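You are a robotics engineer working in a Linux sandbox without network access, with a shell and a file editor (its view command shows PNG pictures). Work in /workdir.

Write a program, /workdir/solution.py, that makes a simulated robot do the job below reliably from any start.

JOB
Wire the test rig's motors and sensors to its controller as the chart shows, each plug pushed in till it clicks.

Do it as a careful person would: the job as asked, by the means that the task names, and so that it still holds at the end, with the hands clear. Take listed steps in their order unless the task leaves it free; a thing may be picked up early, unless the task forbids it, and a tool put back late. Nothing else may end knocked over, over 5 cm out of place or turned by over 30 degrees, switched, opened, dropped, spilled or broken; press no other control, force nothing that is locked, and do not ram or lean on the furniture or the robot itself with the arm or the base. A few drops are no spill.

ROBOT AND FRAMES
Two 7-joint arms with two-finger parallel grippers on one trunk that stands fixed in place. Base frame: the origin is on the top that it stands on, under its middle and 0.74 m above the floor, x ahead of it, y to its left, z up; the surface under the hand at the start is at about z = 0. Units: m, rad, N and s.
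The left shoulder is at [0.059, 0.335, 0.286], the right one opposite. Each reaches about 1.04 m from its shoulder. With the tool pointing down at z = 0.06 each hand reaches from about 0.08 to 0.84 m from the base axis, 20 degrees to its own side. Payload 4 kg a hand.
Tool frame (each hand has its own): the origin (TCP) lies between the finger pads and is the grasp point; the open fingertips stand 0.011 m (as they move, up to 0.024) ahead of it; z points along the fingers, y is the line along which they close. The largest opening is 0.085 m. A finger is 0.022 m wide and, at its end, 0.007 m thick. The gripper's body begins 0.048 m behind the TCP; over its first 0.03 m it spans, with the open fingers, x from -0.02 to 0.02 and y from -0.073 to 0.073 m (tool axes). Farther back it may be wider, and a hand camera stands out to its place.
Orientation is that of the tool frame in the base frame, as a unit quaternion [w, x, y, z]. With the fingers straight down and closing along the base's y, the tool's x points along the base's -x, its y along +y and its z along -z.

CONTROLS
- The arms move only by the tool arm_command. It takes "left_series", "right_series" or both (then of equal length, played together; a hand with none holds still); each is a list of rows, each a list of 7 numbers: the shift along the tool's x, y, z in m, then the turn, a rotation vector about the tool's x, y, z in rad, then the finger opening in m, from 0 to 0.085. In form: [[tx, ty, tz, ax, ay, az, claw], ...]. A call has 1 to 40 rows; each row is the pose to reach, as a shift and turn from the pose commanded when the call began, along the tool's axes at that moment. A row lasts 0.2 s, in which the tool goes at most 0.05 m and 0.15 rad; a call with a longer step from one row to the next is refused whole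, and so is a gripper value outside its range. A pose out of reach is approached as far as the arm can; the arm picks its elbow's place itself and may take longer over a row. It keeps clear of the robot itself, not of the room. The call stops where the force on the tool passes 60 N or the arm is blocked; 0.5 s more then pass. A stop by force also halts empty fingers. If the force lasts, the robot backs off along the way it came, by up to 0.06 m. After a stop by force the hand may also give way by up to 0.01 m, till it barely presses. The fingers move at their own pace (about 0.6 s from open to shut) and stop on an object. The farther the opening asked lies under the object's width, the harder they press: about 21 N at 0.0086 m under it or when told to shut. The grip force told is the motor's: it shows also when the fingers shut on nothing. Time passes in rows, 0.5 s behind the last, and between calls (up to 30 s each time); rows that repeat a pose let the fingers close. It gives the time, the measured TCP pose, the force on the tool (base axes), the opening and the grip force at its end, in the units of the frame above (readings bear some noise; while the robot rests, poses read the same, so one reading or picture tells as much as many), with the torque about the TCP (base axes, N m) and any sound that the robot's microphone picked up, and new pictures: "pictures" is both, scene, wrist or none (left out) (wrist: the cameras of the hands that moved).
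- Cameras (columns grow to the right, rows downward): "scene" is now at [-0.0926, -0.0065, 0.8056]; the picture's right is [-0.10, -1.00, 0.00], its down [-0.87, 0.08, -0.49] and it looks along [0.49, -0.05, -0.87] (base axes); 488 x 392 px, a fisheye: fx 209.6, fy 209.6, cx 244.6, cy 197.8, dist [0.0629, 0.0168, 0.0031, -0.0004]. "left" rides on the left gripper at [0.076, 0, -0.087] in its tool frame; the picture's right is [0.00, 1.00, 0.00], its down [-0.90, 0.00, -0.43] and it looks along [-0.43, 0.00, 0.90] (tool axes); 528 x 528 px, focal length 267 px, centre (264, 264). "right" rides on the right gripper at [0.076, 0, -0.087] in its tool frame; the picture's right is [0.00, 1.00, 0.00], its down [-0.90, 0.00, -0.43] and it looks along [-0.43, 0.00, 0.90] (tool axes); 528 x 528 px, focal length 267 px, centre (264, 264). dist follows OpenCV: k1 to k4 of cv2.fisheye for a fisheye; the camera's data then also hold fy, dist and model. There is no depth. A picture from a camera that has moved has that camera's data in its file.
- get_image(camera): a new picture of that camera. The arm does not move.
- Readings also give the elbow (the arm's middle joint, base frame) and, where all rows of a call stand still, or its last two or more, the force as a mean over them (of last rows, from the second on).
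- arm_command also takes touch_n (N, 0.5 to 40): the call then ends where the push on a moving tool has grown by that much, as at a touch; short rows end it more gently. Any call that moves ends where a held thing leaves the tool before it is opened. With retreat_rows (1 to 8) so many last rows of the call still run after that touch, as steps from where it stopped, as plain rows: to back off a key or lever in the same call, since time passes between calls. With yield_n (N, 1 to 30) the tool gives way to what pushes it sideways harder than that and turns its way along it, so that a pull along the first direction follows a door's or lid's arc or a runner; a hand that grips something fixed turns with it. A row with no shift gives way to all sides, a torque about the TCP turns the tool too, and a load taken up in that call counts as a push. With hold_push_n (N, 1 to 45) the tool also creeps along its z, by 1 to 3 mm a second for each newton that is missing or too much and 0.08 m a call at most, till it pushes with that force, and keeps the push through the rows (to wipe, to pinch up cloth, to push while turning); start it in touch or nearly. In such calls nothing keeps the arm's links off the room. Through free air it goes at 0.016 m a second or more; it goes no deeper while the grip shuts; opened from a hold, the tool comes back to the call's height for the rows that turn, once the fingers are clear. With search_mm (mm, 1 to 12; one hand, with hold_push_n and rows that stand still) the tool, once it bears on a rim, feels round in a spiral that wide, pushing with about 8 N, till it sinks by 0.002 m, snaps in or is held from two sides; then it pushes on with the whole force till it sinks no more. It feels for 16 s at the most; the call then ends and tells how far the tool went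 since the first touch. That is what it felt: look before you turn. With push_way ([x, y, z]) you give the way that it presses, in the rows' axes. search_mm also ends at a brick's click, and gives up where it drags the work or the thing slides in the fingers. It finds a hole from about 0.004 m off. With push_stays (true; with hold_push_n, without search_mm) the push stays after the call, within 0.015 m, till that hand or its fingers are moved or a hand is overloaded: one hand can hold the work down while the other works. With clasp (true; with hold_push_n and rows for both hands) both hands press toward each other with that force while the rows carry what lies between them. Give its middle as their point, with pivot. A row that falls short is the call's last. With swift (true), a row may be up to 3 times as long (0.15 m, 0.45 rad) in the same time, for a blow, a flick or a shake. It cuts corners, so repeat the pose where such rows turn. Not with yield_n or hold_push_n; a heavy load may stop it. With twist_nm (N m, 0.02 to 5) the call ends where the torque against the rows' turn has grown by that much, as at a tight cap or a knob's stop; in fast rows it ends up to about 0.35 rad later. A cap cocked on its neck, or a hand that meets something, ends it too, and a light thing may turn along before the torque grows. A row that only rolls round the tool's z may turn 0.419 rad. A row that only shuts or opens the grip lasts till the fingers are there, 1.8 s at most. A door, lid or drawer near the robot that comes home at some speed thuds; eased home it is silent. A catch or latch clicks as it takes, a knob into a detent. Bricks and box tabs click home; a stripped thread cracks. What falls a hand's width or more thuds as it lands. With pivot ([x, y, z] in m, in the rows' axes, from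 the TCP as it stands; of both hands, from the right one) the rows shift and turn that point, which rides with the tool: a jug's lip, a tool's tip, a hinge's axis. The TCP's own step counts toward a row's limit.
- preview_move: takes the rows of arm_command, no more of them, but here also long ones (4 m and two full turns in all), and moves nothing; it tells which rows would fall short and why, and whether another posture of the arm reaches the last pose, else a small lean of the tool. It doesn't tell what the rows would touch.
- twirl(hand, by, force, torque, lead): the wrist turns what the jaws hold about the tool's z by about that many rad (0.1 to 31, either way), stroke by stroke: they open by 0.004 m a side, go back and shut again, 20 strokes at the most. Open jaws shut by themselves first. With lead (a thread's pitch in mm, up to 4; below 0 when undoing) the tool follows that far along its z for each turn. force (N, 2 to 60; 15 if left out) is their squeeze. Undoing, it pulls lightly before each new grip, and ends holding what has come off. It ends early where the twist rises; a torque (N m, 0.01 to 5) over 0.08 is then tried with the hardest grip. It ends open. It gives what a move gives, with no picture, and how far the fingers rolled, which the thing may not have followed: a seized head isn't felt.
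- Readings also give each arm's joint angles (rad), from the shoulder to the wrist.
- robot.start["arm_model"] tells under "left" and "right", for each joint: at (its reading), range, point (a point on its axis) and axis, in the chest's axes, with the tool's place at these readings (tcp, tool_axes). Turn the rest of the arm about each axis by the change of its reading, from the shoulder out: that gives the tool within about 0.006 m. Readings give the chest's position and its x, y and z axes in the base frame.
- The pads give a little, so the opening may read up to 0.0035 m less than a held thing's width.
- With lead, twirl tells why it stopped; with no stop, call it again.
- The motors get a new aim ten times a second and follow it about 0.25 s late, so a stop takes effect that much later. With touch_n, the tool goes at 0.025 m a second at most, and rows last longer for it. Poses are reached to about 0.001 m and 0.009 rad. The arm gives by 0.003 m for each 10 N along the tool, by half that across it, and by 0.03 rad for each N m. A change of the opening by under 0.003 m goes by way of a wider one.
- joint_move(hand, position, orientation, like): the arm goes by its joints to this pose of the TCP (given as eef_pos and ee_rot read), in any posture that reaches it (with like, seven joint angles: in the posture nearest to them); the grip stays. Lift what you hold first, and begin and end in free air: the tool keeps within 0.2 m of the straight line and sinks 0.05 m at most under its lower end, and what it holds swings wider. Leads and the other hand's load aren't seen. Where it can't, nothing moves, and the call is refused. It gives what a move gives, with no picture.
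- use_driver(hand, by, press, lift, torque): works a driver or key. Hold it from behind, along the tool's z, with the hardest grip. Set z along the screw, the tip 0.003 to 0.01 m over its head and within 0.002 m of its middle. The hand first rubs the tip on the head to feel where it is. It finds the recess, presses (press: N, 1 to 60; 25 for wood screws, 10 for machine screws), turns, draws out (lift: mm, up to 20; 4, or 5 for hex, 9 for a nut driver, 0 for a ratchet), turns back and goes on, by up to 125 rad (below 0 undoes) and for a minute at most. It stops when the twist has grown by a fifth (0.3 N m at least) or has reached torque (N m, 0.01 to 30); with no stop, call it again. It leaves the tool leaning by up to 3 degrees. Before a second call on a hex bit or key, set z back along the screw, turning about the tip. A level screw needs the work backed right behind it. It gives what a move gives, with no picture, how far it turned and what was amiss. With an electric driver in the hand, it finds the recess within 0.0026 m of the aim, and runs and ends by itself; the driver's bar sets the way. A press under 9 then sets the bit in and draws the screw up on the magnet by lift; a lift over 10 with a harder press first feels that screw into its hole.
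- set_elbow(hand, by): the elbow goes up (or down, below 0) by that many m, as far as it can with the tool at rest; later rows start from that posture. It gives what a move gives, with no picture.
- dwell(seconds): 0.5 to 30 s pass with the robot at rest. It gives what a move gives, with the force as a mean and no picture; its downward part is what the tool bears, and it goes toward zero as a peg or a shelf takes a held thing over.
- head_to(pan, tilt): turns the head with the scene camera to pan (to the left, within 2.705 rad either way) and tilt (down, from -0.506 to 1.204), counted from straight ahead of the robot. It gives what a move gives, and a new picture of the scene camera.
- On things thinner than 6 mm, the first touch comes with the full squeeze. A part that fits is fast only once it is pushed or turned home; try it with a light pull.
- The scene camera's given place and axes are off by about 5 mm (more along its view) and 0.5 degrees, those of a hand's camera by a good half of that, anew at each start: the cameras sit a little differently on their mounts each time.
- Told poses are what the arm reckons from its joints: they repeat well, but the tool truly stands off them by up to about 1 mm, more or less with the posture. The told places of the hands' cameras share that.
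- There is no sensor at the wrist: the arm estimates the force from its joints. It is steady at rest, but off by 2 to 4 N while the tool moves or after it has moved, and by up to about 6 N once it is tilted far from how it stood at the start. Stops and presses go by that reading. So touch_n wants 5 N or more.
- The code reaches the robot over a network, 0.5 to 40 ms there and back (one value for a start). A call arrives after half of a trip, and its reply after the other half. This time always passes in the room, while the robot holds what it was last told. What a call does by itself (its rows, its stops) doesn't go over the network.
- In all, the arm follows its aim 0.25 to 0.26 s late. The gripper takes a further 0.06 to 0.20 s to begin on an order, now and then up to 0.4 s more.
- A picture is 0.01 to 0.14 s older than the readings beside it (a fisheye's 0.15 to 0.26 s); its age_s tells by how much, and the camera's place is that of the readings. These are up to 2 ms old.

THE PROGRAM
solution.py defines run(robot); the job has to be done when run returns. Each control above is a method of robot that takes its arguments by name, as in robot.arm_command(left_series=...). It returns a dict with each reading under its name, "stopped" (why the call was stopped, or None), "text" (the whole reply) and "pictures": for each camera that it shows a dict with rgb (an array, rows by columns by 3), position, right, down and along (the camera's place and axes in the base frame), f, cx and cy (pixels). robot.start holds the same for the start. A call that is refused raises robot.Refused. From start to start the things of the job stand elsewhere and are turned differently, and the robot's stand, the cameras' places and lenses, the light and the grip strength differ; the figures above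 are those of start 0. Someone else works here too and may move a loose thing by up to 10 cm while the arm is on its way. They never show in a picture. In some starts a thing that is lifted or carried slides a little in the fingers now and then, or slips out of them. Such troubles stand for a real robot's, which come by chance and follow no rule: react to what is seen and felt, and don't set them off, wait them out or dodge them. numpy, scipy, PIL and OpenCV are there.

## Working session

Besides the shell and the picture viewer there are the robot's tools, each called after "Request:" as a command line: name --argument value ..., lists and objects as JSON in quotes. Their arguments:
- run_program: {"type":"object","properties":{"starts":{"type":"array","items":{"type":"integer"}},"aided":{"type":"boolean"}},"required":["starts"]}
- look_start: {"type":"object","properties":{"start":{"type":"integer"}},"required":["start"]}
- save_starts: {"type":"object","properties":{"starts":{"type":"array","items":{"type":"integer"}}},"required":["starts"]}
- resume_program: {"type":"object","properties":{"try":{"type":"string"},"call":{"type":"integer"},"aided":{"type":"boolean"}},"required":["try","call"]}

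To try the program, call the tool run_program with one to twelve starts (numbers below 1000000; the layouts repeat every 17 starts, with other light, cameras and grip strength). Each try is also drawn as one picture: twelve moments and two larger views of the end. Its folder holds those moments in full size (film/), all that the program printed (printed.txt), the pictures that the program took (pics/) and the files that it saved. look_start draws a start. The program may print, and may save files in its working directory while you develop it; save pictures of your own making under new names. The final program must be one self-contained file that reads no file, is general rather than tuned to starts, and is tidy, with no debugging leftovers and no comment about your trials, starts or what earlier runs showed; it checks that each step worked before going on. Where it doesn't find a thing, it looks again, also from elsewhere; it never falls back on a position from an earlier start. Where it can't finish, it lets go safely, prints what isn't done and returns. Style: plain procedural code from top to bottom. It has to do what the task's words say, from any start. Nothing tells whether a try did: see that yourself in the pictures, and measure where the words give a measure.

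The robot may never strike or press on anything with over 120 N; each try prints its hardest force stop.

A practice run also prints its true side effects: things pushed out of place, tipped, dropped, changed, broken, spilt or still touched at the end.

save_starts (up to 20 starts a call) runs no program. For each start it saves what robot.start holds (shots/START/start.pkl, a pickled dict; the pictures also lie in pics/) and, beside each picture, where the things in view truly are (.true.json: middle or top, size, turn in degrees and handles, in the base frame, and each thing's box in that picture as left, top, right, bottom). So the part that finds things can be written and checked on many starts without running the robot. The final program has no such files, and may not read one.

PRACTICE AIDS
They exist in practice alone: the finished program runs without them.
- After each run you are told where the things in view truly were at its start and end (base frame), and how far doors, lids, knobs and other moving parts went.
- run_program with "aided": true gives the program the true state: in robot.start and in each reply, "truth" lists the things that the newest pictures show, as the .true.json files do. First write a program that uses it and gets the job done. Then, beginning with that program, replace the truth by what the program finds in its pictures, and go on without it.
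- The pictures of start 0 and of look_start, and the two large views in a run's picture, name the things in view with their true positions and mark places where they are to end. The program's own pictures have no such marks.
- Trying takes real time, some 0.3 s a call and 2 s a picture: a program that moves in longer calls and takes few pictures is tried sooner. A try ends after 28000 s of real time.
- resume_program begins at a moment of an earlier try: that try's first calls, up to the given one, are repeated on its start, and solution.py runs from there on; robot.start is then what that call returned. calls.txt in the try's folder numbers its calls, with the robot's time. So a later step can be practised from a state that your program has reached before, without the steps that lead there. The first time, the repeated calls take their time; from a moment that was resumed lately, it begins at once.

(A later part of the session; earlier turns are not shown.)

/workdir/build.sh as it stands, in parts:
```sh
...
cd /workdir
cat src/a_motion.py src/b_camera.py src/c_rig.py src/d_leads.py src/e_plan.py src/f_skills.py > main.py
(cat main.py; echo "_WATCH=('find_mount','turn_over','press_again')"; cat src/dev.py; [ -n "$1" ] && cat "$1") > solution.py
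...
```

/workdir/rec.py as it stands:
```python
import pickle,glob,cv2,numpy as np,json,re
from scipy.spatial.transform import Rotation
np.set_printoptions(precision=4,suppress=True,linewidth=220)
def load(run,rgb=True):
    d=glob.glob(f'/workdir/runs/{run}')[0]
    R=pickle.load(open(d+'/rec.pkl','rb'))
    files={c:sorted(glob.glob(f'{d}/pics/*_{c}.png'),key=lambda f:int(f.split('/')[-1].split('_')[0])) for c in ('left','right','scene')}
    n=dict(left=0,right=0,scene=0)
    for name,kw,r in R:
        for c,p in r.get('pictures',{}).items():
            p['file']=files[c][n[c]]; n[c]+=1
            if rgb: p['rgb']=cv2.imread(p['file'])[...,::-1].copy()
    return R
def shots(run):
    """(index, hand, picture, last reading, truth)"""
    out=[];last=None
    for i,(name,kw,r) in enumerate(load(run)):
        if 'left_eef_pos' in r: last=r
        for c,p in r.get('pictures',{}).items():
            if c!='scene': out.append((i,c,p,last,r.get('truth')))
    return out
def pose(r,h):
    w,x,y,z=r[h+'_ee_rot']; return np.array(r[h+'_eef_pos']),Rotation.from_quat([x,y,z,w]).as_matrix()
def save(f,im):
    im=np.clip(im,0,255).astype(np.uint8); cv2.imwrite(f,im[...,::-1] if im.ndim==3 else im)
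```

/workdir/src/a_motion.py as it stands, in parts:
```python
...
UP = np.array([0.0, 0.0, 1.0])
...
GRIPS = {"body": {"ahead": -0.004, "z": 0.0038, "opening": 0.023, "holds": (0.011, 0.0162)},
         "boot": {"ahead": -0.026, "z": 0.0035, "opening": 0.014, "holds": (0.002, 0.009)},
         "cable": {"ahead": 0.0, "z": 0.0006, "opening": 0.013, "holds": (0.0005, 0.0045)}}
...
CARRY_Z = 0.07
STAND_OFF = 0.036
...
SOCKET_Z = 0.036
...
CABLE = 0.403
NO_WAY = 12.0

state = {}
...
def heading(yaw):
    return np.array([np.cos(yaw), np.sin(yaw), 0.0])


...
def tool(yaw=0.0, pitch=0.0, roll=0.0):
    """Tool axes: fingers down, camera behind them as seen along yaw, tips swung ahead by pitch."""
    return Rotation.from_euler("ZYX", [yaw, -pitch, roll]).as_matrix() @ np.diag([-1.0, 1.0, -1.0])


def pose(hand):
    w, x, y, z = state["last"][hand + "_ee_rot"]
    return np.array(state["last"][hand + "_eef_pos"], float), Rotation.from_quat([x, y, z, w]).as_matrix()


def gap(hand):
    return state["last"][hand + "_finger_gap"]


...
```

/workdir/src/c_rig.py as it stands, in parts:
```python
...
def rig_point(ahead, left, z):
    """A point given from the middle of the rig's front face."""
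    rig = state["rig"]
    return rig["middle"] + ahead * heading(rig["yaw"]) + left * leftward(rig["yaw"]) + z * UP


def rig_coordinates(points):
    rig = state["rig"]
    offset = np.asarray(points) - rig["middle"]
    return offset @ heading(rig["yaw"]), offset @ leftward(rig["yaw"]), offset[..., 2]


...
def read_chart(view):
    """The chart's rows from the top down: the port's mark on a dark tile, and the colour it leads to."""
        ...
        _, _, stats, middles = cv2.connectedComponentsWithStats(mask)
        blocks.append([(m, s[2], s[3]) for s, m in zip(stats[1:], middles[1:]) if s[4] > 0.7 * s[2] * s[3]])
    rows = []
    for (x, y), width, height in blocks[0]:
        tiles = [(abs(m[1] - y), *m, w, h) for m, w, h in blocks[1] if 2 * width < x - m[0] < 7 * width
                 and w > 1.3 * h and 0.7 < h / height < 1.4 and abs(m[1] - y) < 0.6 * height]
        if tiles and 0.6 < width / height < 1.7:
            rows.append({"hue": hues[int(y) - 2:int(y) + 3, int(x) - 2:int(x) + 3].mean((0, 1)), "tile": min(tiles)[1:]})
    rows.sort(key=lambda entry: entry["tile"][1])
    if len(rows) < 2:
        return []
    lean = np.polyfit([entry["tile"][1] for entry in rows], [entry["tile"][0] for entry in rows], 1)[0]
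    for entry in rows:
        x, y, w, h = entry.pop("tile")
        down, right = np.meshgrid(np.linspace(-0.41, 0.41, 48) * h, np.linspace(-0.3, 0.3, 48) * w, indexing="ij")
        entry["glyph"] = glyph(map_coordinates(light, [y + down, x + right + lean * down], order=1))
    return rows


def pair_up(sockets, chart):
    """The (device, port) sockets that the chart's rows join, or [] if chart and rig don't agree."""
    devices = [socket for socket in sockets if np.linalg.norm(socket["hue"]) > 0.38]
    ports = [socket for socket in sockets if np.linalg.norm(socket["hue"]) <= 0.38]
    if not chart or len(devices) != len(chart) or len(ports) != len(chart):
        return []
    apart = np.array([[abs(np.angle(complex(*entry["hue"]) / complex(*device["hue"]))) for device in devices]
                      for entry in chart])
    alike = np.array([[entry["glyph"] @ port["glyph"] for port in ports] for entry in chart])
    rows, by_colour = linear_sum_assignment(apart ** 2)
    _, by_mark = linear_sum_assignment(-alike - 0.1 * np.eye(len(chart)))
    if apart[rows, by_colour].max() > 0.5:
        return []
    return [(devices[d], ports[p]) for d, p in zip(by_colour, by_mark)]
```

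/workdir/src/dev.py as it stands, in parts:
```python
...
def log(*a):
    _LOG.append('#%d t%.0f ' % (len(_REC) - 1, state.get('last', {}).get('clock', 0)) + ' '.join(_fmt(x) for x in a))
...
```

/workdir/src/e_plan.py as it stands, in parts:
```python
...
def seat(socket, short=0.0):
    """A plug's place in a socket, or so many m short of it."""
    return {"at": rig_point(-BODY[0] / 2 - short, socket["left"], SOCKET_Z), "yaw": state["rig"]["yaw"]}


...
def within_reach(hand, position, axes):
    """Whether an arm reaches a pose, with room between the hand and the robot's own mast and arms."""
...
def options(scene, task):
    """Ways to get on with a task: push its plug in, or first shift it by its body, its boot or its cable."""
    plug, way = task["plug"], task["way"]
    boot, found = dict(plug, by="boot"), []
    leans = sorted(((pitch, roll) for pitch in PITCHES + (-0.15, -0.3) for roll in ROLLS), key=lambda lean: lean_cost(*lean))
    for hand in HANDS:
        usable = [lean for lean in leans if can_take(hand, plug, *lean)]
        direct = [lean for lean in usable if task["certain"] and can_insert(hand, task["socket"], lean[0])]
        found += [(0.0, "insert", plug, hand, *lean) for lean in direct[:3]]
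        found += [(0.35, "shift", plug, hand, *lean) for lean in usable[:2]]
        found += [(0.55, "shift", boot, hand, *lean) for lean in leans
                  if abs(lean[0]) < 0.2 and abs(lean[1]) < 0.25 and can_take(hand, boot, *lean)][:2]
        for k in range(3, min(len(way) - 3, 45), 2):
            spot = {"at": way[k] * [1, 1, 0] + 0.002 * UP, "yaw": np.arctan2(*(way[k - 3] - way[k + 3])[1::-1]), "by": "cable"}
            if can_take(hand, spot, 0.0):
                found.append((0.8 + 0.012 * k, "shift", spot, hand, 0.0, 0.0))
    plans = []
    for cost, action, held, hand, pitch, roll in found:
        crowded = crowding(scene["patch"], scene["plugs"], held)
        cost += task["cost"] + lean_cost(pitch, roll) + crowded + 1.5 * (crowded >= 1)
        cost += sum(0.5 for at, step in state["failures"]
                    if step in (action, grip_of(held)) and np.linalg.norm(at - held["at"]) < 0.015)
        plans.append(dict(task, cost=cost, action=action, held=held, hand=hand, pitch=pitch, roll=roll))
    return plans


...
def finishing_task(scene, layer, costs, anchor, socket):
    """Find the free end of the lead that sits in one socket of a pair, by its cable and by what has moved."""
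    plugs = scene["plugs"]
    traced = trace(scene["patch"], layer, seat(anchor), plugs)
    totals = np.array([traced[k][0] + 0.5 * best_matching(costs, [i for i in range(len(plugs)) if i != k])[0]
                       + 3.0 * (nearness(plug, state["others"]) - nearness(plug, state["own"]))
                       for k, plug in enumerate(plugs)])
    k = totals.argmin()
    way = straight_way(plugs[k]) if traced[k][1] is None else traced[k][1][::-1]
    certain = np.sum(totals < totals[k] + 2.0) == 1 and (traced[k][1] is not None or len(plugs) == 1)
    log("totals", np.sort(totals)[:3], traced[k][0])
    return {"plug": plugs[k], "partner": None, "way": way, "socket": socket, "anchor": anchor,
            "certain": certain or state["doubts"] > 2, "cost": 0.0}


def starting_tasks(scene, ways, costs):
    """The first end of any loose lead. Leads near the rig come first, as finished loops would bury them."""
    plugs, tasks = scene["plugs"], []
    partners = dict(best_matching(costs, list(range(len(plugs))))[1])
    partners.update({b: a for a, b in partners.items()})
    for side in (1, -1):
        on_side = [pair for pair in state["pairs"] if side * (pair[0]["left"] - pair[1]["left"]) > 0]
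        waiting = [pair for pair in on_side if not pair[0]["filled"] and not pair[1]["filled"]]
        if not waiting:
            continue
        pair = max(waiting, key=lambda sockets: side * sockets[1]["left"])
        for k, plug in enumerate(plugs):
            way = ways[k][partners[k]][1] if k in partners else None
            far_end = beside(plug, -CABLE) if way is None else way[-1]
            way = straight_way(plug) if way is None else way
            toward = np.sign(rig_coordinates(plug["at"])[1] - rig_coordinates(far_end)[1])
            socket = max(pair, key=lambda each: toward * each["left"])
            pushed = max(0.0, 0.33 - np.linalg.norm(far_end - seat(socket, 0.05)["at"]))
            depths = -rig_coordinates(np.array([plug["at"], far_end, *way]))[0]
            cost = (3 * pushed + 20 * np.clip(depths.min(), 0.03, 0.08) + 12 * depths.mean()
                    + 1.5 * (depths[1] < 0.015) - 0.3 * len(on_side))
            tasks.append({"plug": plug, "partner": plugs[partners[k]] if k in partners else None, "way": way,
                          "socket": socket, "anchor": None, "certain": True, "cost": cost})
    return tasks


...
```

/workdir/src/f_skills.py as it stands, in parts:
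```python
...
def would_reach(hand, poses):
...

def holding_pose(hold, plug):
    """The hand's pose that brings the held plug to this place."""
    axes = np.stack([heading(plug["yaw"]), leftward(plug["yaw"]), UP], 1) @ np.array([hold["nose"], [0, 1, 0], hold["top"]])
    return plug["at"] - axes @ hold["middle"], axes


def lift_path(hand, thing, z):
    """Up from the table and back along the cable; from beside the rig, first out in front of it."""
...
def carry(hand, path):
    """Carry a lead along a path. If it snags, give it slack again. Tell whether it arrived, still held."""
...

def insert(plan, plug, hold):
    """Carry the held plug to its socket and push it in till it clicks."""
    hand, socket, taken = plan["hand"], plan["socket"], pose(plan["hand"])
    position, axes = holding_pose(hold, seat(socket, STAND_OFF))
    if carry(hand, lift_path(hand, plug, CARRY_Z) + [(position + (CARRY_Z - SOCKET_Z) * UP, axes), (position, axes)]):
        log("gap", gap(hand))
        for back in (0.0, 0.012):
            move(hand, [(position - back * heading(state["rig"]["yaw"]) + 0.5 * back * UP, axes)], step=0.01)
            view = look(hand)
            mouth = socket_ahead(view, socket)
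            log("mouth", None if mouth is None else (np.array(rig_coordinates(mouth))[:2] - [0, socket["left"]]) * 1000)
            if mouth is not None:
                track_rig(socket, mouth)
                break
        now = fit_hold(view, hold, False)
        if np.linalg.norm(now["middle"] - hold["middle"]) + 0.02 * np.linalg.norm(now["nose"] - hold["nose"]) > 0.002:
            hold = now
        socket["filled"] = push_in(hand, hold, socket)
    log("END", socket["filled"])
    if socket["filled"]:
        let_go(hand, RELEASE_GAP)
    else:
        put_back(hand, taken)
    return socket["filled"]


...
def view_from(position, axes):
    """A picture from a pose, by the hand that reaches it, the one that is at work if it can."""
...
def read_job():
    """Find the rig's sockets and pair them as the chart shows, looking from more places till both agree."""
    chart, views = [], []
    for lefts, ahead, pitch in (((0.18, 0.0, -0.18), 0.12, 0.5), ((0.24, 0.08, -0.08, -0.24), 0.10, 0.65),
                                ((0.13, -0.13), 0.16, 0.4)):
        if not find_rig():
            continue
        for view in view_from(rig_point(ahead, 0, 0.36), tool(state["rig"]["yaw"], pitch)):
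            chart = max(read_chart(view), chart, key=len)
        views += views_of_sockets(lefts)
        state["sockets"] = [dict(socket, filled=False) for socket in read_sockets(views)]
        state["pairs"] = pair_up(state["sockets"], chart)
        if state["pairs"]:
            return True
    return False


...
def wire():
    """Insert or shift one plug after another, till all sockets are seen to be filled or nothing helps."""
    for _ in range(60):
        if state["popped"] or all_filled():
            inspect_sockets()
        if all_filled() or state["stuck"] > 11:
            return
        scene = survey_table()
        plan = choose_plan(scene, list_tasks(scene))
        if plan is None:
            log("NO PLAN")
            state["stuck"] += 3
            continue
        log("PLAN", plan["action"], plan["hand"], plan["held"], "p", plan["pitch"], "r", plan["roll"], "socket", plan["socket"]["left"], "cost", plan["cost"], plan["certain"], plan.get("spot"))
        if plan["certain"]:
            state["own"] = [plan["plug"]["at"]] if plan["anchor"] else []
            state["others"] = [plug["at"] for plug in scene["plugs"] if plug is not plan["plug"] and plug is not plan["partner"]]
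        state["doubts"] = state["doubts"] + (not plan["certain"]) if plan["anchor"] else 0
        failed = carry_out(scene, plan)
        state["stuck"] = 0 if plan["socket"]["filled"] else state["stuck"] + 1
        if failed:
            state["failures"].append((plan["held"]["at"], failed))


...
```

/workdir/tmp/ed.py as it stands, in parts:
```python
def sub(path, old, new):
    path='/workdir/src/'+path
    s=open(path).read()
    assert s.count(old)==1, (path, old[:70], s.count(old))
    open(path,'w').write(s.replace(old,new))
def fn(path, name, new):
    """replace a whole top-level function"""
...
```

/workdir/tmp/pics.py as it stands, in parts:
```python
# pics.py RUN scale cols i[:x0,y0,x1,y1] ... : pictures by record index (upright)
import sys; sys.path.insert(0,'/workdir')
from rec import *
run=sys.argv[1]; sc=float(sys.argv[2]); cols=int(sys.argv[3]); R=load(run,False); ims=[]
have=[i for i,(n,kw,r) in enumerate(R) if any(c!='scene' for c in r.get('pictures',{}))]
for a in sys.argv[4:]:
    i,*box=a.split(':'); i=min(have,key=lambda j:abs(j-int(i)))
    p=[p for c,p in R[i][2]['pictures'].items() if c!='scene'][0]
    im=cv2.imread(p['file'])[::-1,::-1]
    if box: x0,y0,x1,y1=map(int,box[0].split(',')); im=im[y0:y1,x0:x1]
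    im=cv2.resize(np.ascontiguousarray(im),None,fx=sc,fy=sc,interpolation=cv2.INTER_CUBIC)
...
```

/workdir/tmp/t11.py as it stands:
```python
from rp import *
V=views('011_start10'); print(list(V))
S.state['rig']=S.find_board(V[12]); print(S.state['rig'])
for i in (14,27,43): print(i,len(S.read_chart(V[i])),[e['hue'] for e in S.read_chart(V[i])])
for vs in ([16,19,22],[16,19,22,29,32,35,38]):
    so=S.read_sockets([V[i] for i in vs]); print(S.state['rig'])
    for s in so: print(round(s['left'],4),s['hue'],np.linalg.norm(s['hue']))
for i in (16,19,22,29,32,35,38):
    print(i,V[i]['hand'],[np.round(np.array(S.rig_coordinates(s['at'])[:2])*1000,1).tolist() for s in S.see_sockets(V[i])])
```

View /workdir/tmp/g.png

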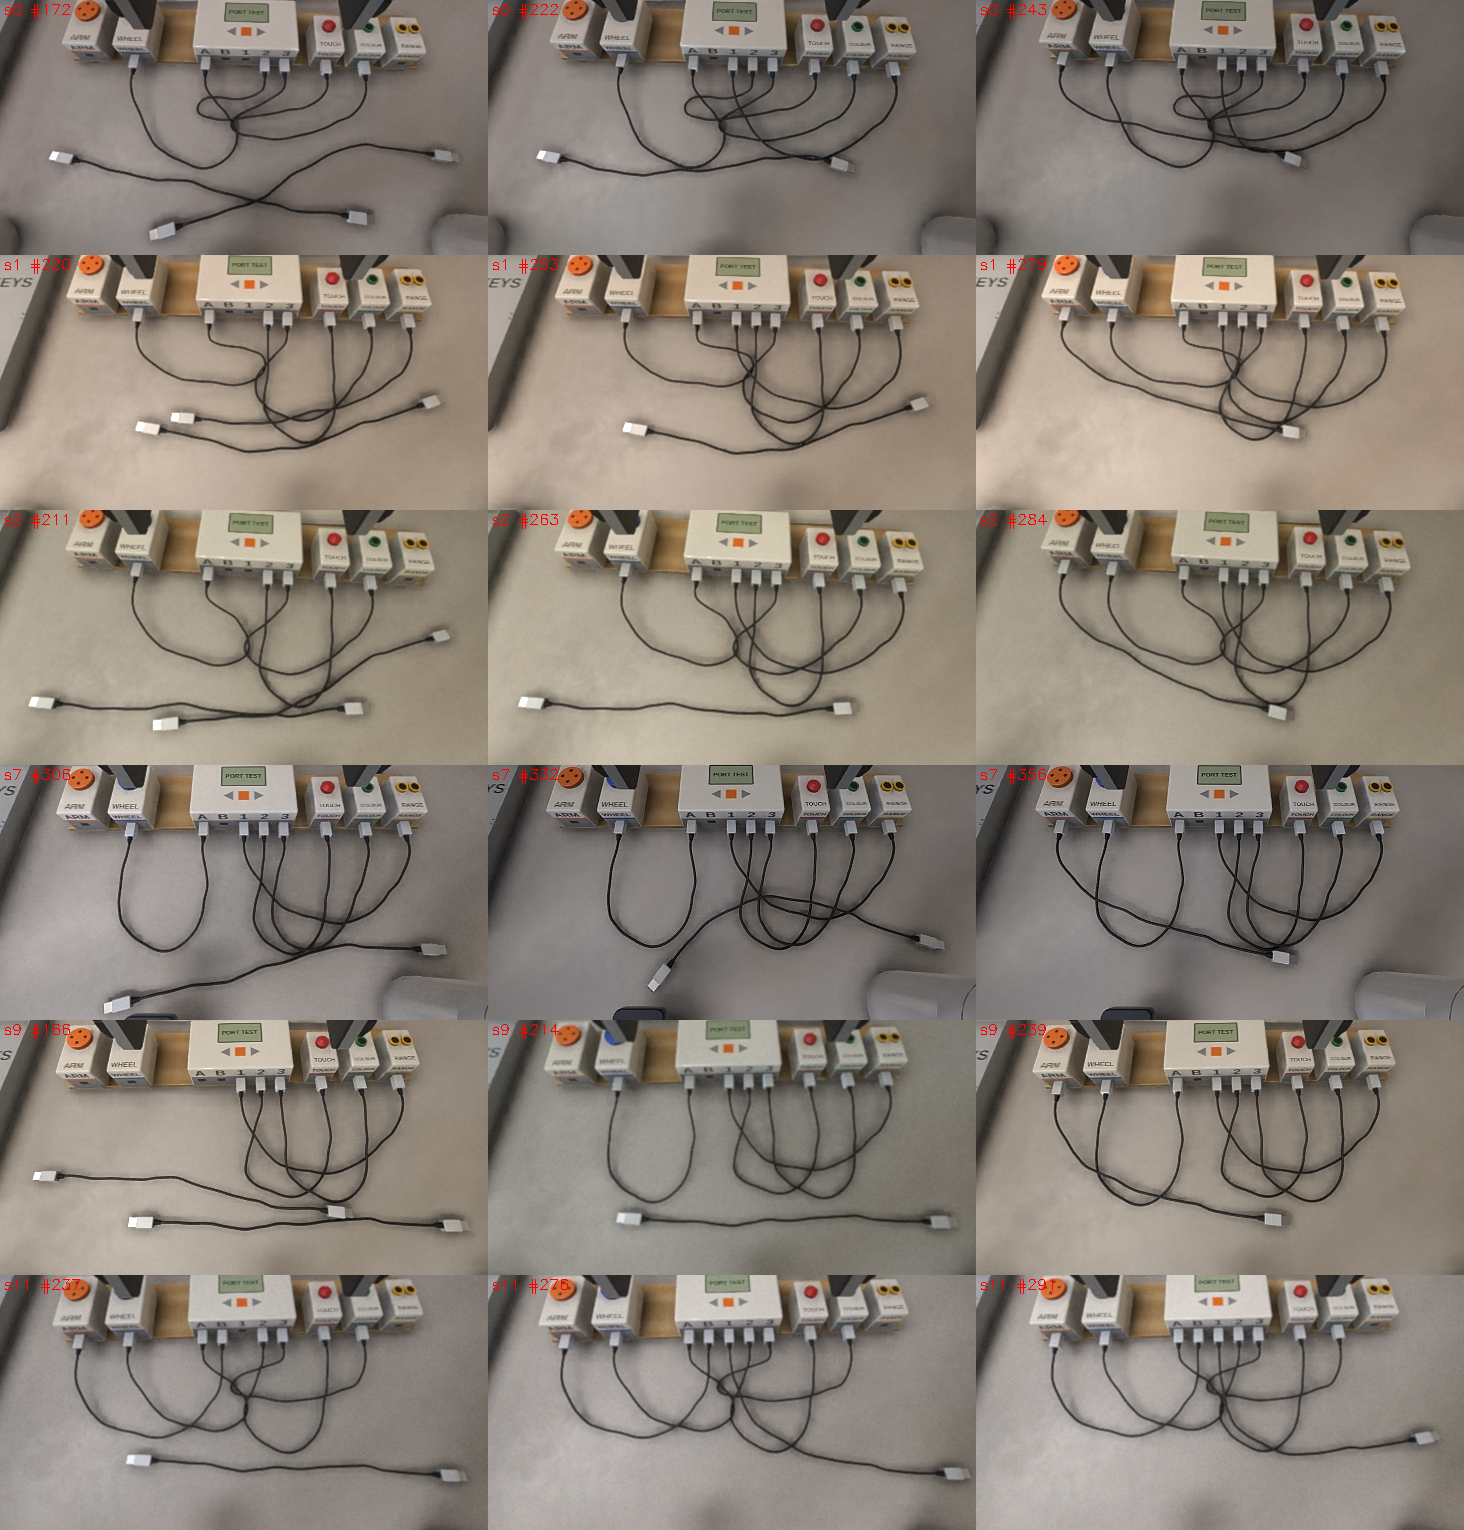

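```bash
cd /workdir && grep -E '^#(8[2-9]|9[0-9]|16[5-9]|17[0-9]|25[4-9]|2[6-9][0-9]|30[0-9]) ' runs/011_start7/log.txt | grep -v -E 'survey|board|totals' | cut -c1-210 | head -60; python3 tmp/pics.py 011_start7 1.0 4 89:130,60,398,330 172:130,60,398,330 257:130,60,398,330 274:130,60,398,330 278:130,60,398,330 299:130,60,398,330 312:130,60,398,330 270:130,60,398,330
```

```text
#82 t188 PLAN insert left {at:[ 0.2402 -0.3212  0.0065] yaw:-1.5408 sure:0.7583} p 0.0800 r 0.0000 socket -0.1342 cost 2.3508 True None
#84 t194 close look {at:[ 0.2393 -0.3208  0.0065] yaw:-1.5258 sure:0.8129} 0.4000
#90 t200 gap 0.0149 tips 0.0047
#91 t200 hold fit -5.4000 0.0400 3.6696
#91 t200 unfit hold
#165 t324 PLAN insert left {at:[ 0.2133 -0.4065  0.0065] yaw:-1.2844 sure:0.9645} p 0.3000 r 0.0000 socket -0.2649 cost 0.1320 True None
#167 t330 close look {at:[ 0.213  -0.406   0.0065] yaw:-1.2544 sure:0.9772} 0.0089
#170 t334 gap 0.0149 tips 0.0072
#171 t334 hold fit 1.8000 0.0200 3.6057
#172 t334 unfit hold
#254 t466 PLAN insert right {at:[0.0777 0.0658 0.0065] yaw:1.6921 sure:0.9615} p 0.0000 r 0.4200 socket 0.2661 cost 4.1602 True None
#256 t471 close look {at:[0.0789 0.0677 0.0065] yaw:1.6321 sure:0.9569} 0.1339
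#259 t475 gap 0.0000 tips 0.0117
#267 t488 PLAN insert left {at:[ 0.1689 -0.3614  0.0065] yaw:-1.3894 sure:0.9651} p 0.0000 r -0.4200 socket 0.0341 cost 4.3945 True None
#269 t494 close look {at:[ 0.1682 -0.3608  0.0065] yaw:-1.3744 sure:0.9865} 0.0179
#272 t498 gap 0.0164 tips 0.0070
#273 t498 hold fit 0.4000 0.0000 2.9631
#275 t514 gap 0.0164
#277 t515 mouth [-1.1798  0.4929]
#277 t515 hold fit 0.0000 0.0200 2.9594
#279 arm_command stopped=stopped in row 6 (left hand): the force on the tool changed by as much as was asked; the commanded pose now lies on the row's line, as far along as the tool got | stopped in row 6 (left
#279 t519 entry False 11.7095 [-2.8 -0.4  0.4]
#280 arm_command stopped=stopped in row 3 (left hand): it sank and bears again, or is held from two sides; the commanded pose is now the measured one | the left tool went since the first touch: [0.0067, 0.0022,
#280 t527 search 4.7972
#281 t528 press 0.0060 4.7972 3.6983 False
#282 arm_command stopped=None | the left tool went since the first touch: [0.0016, 0.0016, 0.0002]
#282 t546 search 1.8893
#283 t547 press 0.0090 1.8893 1.3893 False
#284 arm_command stopped=stopped in row 3 (left hand): it sank and bears again, or is held from two sides; the commanded pose is now the measured one | the left tool went since the first touch: [0.0, -0.0009, -
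#284 t552 search 1.2944
#285 t553 press 0.0120 1.2944 0.7944 False
#285 t553 END False
#295 t579 PLAN shift left {at:[ 0.1677 -0.3631  0.0065] yaw:-1.3744 sure:0.9697} p 0.0800 r -0.4200 socket 0.0341 cost 4.7853 True {at:[ 0.2127 -0.3781  0.0065] yaw:-1.1878}
#297 t584 close look {at:[ 0.1664 -0.361   0.0065] yaw:-1.3894 sure:0.9789} 0.0000
#300 t589 gap 0.0000 tips 0.0078
#308 t602 PLAN insert right {at:[0.0717 0.0665 0.0065] yaw:1.8271 sure:0.9802} p 0.0000 r 0.4200 socket 0.2661 cost 4.8471 True None
[0, 3, 8, 9, 12, 14, 16, 18, 21, 24, 27, 29, 33, 37, 41, 55, 59, 65, 69, 80, 84, 91, 99, 102, 106, 110, 121, 125, 129, 133, 142, 145, 149, 153, 163, 167, 171, 180, 183, 187, 191, 203, 207, 213, 217, 226, 231, 235, 240, 252, 256, 265, 269, 273, 277, 294, 297, 306, 310, 319, 322, 332, 335, 340, 345, 356, 360, 366, 370, 381, 384, 387]
```

View /workdir/tmp/g.png

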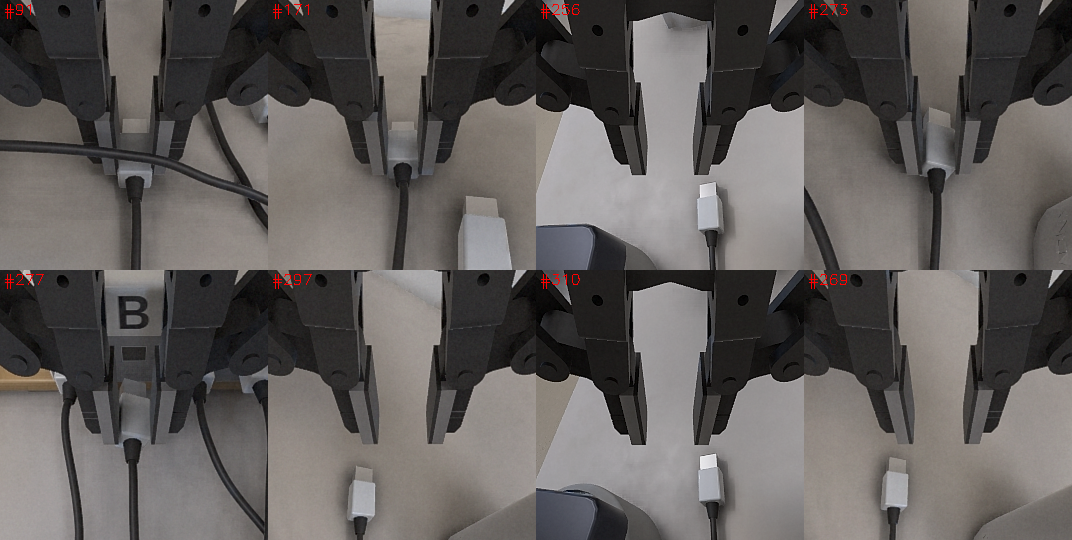

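```bash
cd /workdir && cp -r src tmp/src_011 && cat tmp/ed.py && cat > tmp/e1.py <<'E'
import sys; sys.path.insert(0,'/workdir/tmp')
from ed import *
sub('c_rig.py','''    rows.sort(key=lambda entry: entry["tile"][1])
    if len(rows) < 2:
''','''    columns = [[entry for entry in rows if abs(entry["tile"][0] - x) < w and 0.75 < entry["tile"][2] / w < 1.33]
               for x, _, w, _ in (entry["tile"] for entry in rows)]
    rows = sorted(max(columns, key=len, default=[]), key=lambda entry: entry["tile"][1])
    if len(rows) < 2:
''')
sub('c_rig.py','''    devices = [socket for socket in sockets if np.linalg.norm(socket["hue"]) > 0.38]
    ports = [socket for socket in sockets if np.linalg.norm(socket["hue"]) <= 0.38]
    if not chart or len(devices) != len(chart) or len(ports) != len(chart):
        return []
''','''    if not chart or len(sockets) != 2 * len(chart):
        return []
    vivid = np.median([np.linalg.norm(socket["hue"]) for socket in sockets])
    devices = [socket for socket in sockets if np.linalg.norm(socket["hue"]) > vivid]
    ports = [socket for socket in sockets if np.linalg.norm(socket["hue"]) <= vivid]
''')
sub('f_skills.py','''    chart, views = [], []
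''','''    charts, views = [], []
''')
sub('f_skills.py','''        for view in view_from(rig_point(ahead, 0, 0.36), tool(state["rig"]["yaw"], pitch)):
            chart = max(read_chart(view), chart, key=len)
''','''        charts += [read_chart(view) for view in view_from(rig_point(ahead, 0, 0.36), tool(state["rig"]["yaw"], pitch))]
''')
sub('f_skills.py','''        state["pairs"] = pair_up(state["sockets"], chart)
''','''        state["pairs"] = max((pair_up(state["sockets"], chart) for chart in charts), key=len, default=[])
''')
sub('a_motion.py','''NO_WAY = 12.0
''','''LOOP_DEPTH = 0.215
NO_WAY = 12.0
''')
sub('e_plan.py','''        found += [(0.0, "insert", plug, hand, *lean) for lean in direct[:3]]
''','''        found += [(0.5 * (abs(lean[1]) > 0.3), "insert", plug, hand, *lean) for lean in direct[:3]]
''')
sub('e_plan.py','min(len(way) - 3, 45)','min(len(way) - 3, 57)')
sub('e_plan.py','cost += sum(0.5 for at','cost += sum(0.8 for at')
sub('e_plan.py','''"socket": socket, "anchor": anchor,
            "certain"''','''"socket": socket, "anchor": anchor, "buried": None,
            "certain"''')
sub('e_plan.py','''def starting_tasks(scene, ways, costs):''','''def buried_from(way, side):
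    """Where a loose lead, meant for one side of the rig, passes under the other side's loops; None if it doesn't."""
    ports = [side * port["left"] for device, port in state["pairs"]
             if port["filled"] and side * (device["left"] - port["left"]) < 0]
    ahead, left, _ = rig_coordinates(way)
    under = (side * left < max(ports, default=-np.inf) + 0.02) & (ahead > -LOOP_DEPTH)
    return rig_point(ahead[under].mean(), side * max(ports), 0.0) if under.any() else None


def starting_tasks(scene, ways, costs):''')
sub('e_plan.py','''            cost = (3 * pushed + 20 * np.clip(depths.min(), 0.03, 0.08) + 12 * depths.mean()
                    + 1.5 * (depths[1] < 0.015) - 0.3 * len(on_side))
''','''            buried = buried_from(np.array([plug["at"], far_end, *way]), side)
            cost = (3 * pushed + 20 * np.clip(depths.min(), 0.03, 0.08) + 12 * depths.mean() + 1.5 * (depths[1] < 0.015)
                    - 0.3 * len(on_side) + (0.0 if buried is None else 0.4 if toward == side else 1.5))
''')
sub('e_plan.py','''"socket": socket, "anchor": None, "certain": True, "cost": cost})''','''"socket": socket, "anchor": None, "buried": buried if toward == side else None,
                          "certain": True, "cost": cost})''')
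fn('f_skills.py','holding_pose','''def holding_pose(hold, plug, nose_up=0.0):
    """The hand's pose that brings the held plug to this place."""
    axes = Rotation.from_euler("ZY", [plug["yaw"], -nose_up]).as_matrix() @ np.array([hold["nose"], [0, 1, 0], hold["top"]])
    return plug["at"] - axes @ hold["middle"], axes
''')
sub('f_skills.py','''def insert(plan, plug, hold):
    """Carry the held plug to its socket and push it in till it clicks."""
    hand, socket, taken = plan["hand"], plan["socket"], pose(plan["hand"])
    position, axes = holding_pose(hold, seat(socket, STAND_OFF))
    if carry(hand, lift_path(hand, plug, CARRY_Z) + [(position + (CARRY_Z - SOCKET_Z) * UP, axes), (position, axes)]):
''','''def draw_out(hand, hold, plan):
    """Raise a lead's first plug so far that its other end slides out from under the finished loops."""
    side = np.sign(plan["socket"]["left"] - rig_coordinates(plan["buried"])[1])
    for slope in (0.7, 0.85, 1.0):
        for turn in (0.3, 0.15, 0.45, 0.0):
            yaw = state["rig"]["yaw"] + side * (np.pi / 2 - turn)
            at = plan["buried"] + (0.39 * np.cos(slope) + 0.065 / np.cos(turn)) * heading(yaw) + 0.39 * np.sin(slope) * UP
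            high = holding_pose(hold, {"at": at, "yaw": yaw}, 0.5)
            if (rig_coordinates(at)[0] < -0.02 and within_reach(hand, *high)
                    and would_reach(hand, [high, holding_pose(hold, seat(plan["socket"], STAND_OFF))])):
                log("draw", slope, turn, at)
                return carry(hand, [high])
    log("no draw")
    return False


def insert(plan, plug, hold):
    """Carry the held plug to its socket and push it in till it clicks."""
    hand, socket, taken = plan["hand"], plan["socket"], pose(plan["hand"])
    position, axes = holding_pose(hold, seat(socket, STAND_OFF))
    lifted = carry(hand, lift_path(hand, plug, CARRY_Z))
    if lifted and plan["buried"] is not None:
        lifted = draw_out(hand, hold, plan) or gap(hand) > GRIPS["body"]["holds"][0]
    if lifted and carry(hand, [(position + (CARRY_Z - SOCKET_Z) * UP, axes), (position, axes)]):
''')
sub('f_skills.py','for _ in range(60):','for _ in range(80):')
sub('f_skills.py','state["stuck"] > 11','state["stuck"] > 15')
E
python3 tmp/e1.py && ./build.sh && cd tmp && python3 t11.py | head -5 | cut -c1-100 && cat t10.py | head -40
```

```text
def sub(path, old, new):
    path='/workdir/src/'+path
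    s=open(path).read()
    assert s.count(old)==1, (path, old[:70], s.count(old))
    open(path,'w').write(s.replace(old,new))
def fn(path, name, new):
    """replace a whole top-level function"""
    import re
    path='/workdir/src/'+path
    s=open(path).read()
    a=s.index('\ndef %s('%name)+1
    m=re.search(r'\n\n\n(?=def |# -----)',s[a:])
    b=a+m.start()+1 if m else len(s)
    open(path,'w').write(s[:a]+new.strip('\n')+'\n'+s[b:] if new.strip() else s[:a]+s[b+2:])
[3, 6, 7, 10, 12, 14, 16, 19, 22, 25, 27, 29, 32, 35, 38, 41, 43, 45, 48]
{'middle': array([ 0.3518, -0.0957,  0.    ]), 'yaw': np.float64(0.015998634876343207)}
14 5 [array([-0.472 , -0.4537], dtype=float32), array([0.6398, 0.2656], dtype=float32), array([0.510
27 5 [array([-0.4727, -0.4551], dtype=float32), array([0.6382, 0.2628], dtype=float32), array([0.510
43 5 [array([-0.4884, -0.4631], dtype=float32), array([0.6539, 0.2765], dtype=float32), array([0.525
import sys,time; sys.path.insert(0,'/workdir/tmp')
from t1 import *
build(['a_motion','b_camera','c_rig','d_leads','e_plan','f_skills'],"\ndef log(*a): pass\ndef park(h): pass\ndef would_reach(h,p): return True\n"); globals().update({k:v for k,v in G.items() if k[0]!='_'})
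for s in (0,1,3,5,7,10,15):
    V=views(f'006_start{s}'); R=[v for v in V if v['hand']=='right']
    state['rig']=b=find_board(R[1]); so=[dict(x,filled=False) for x in read_sockets([v for v in V if 0.11<v["tcp"][2]<0.16 and v["gap"]>0.08])]
    if len(so)<10: so=[dict(left=l,filled=False) for l in (.265,.185,.066,.033,0,-.033,-.066,-.135,-.2,-.265)]; print("few")
    state.update(sockets=so,pairs=[(so[d],so[p]) for d,p in ((1,2),(0,3),(9,4),(7,5),(8,6))],failures=[],own=[],others=[],doubts=0,stuck=0,shoulder={h:np.array([0.06,0.333*SIDE[h],0.286]) for h in HANDS})
    t0=time.time()
    m=table_map(R[7],rig_point(-0.14,0,0),(0.23,0.52),0.0015,0.0065); sc=dict(patch=m,plugs=find_plugs(m))
    T=list_tasks(sc); t1=time.time(); p=choose_plan(sc,T)
    print(s,'board',np.round(rig_coordinates(b['middle']),4),'t %.1f %.1f'%(t1-t0,time.time()-t1),p['action'],p['hand'],np.round(rig_coordinates(p['held']['at']),3),p['held'].get("by"),p['pitch'],p['roll'],round(p['socket']['left'],3),round(p['cost'],2),p.get('spot'))
    print('   insertable',[[ (h[0],[pp for pp in PITCHES if can_insert(h,x,pp)]) for h in HANDS] for x in (so[0],so[-1])])
```

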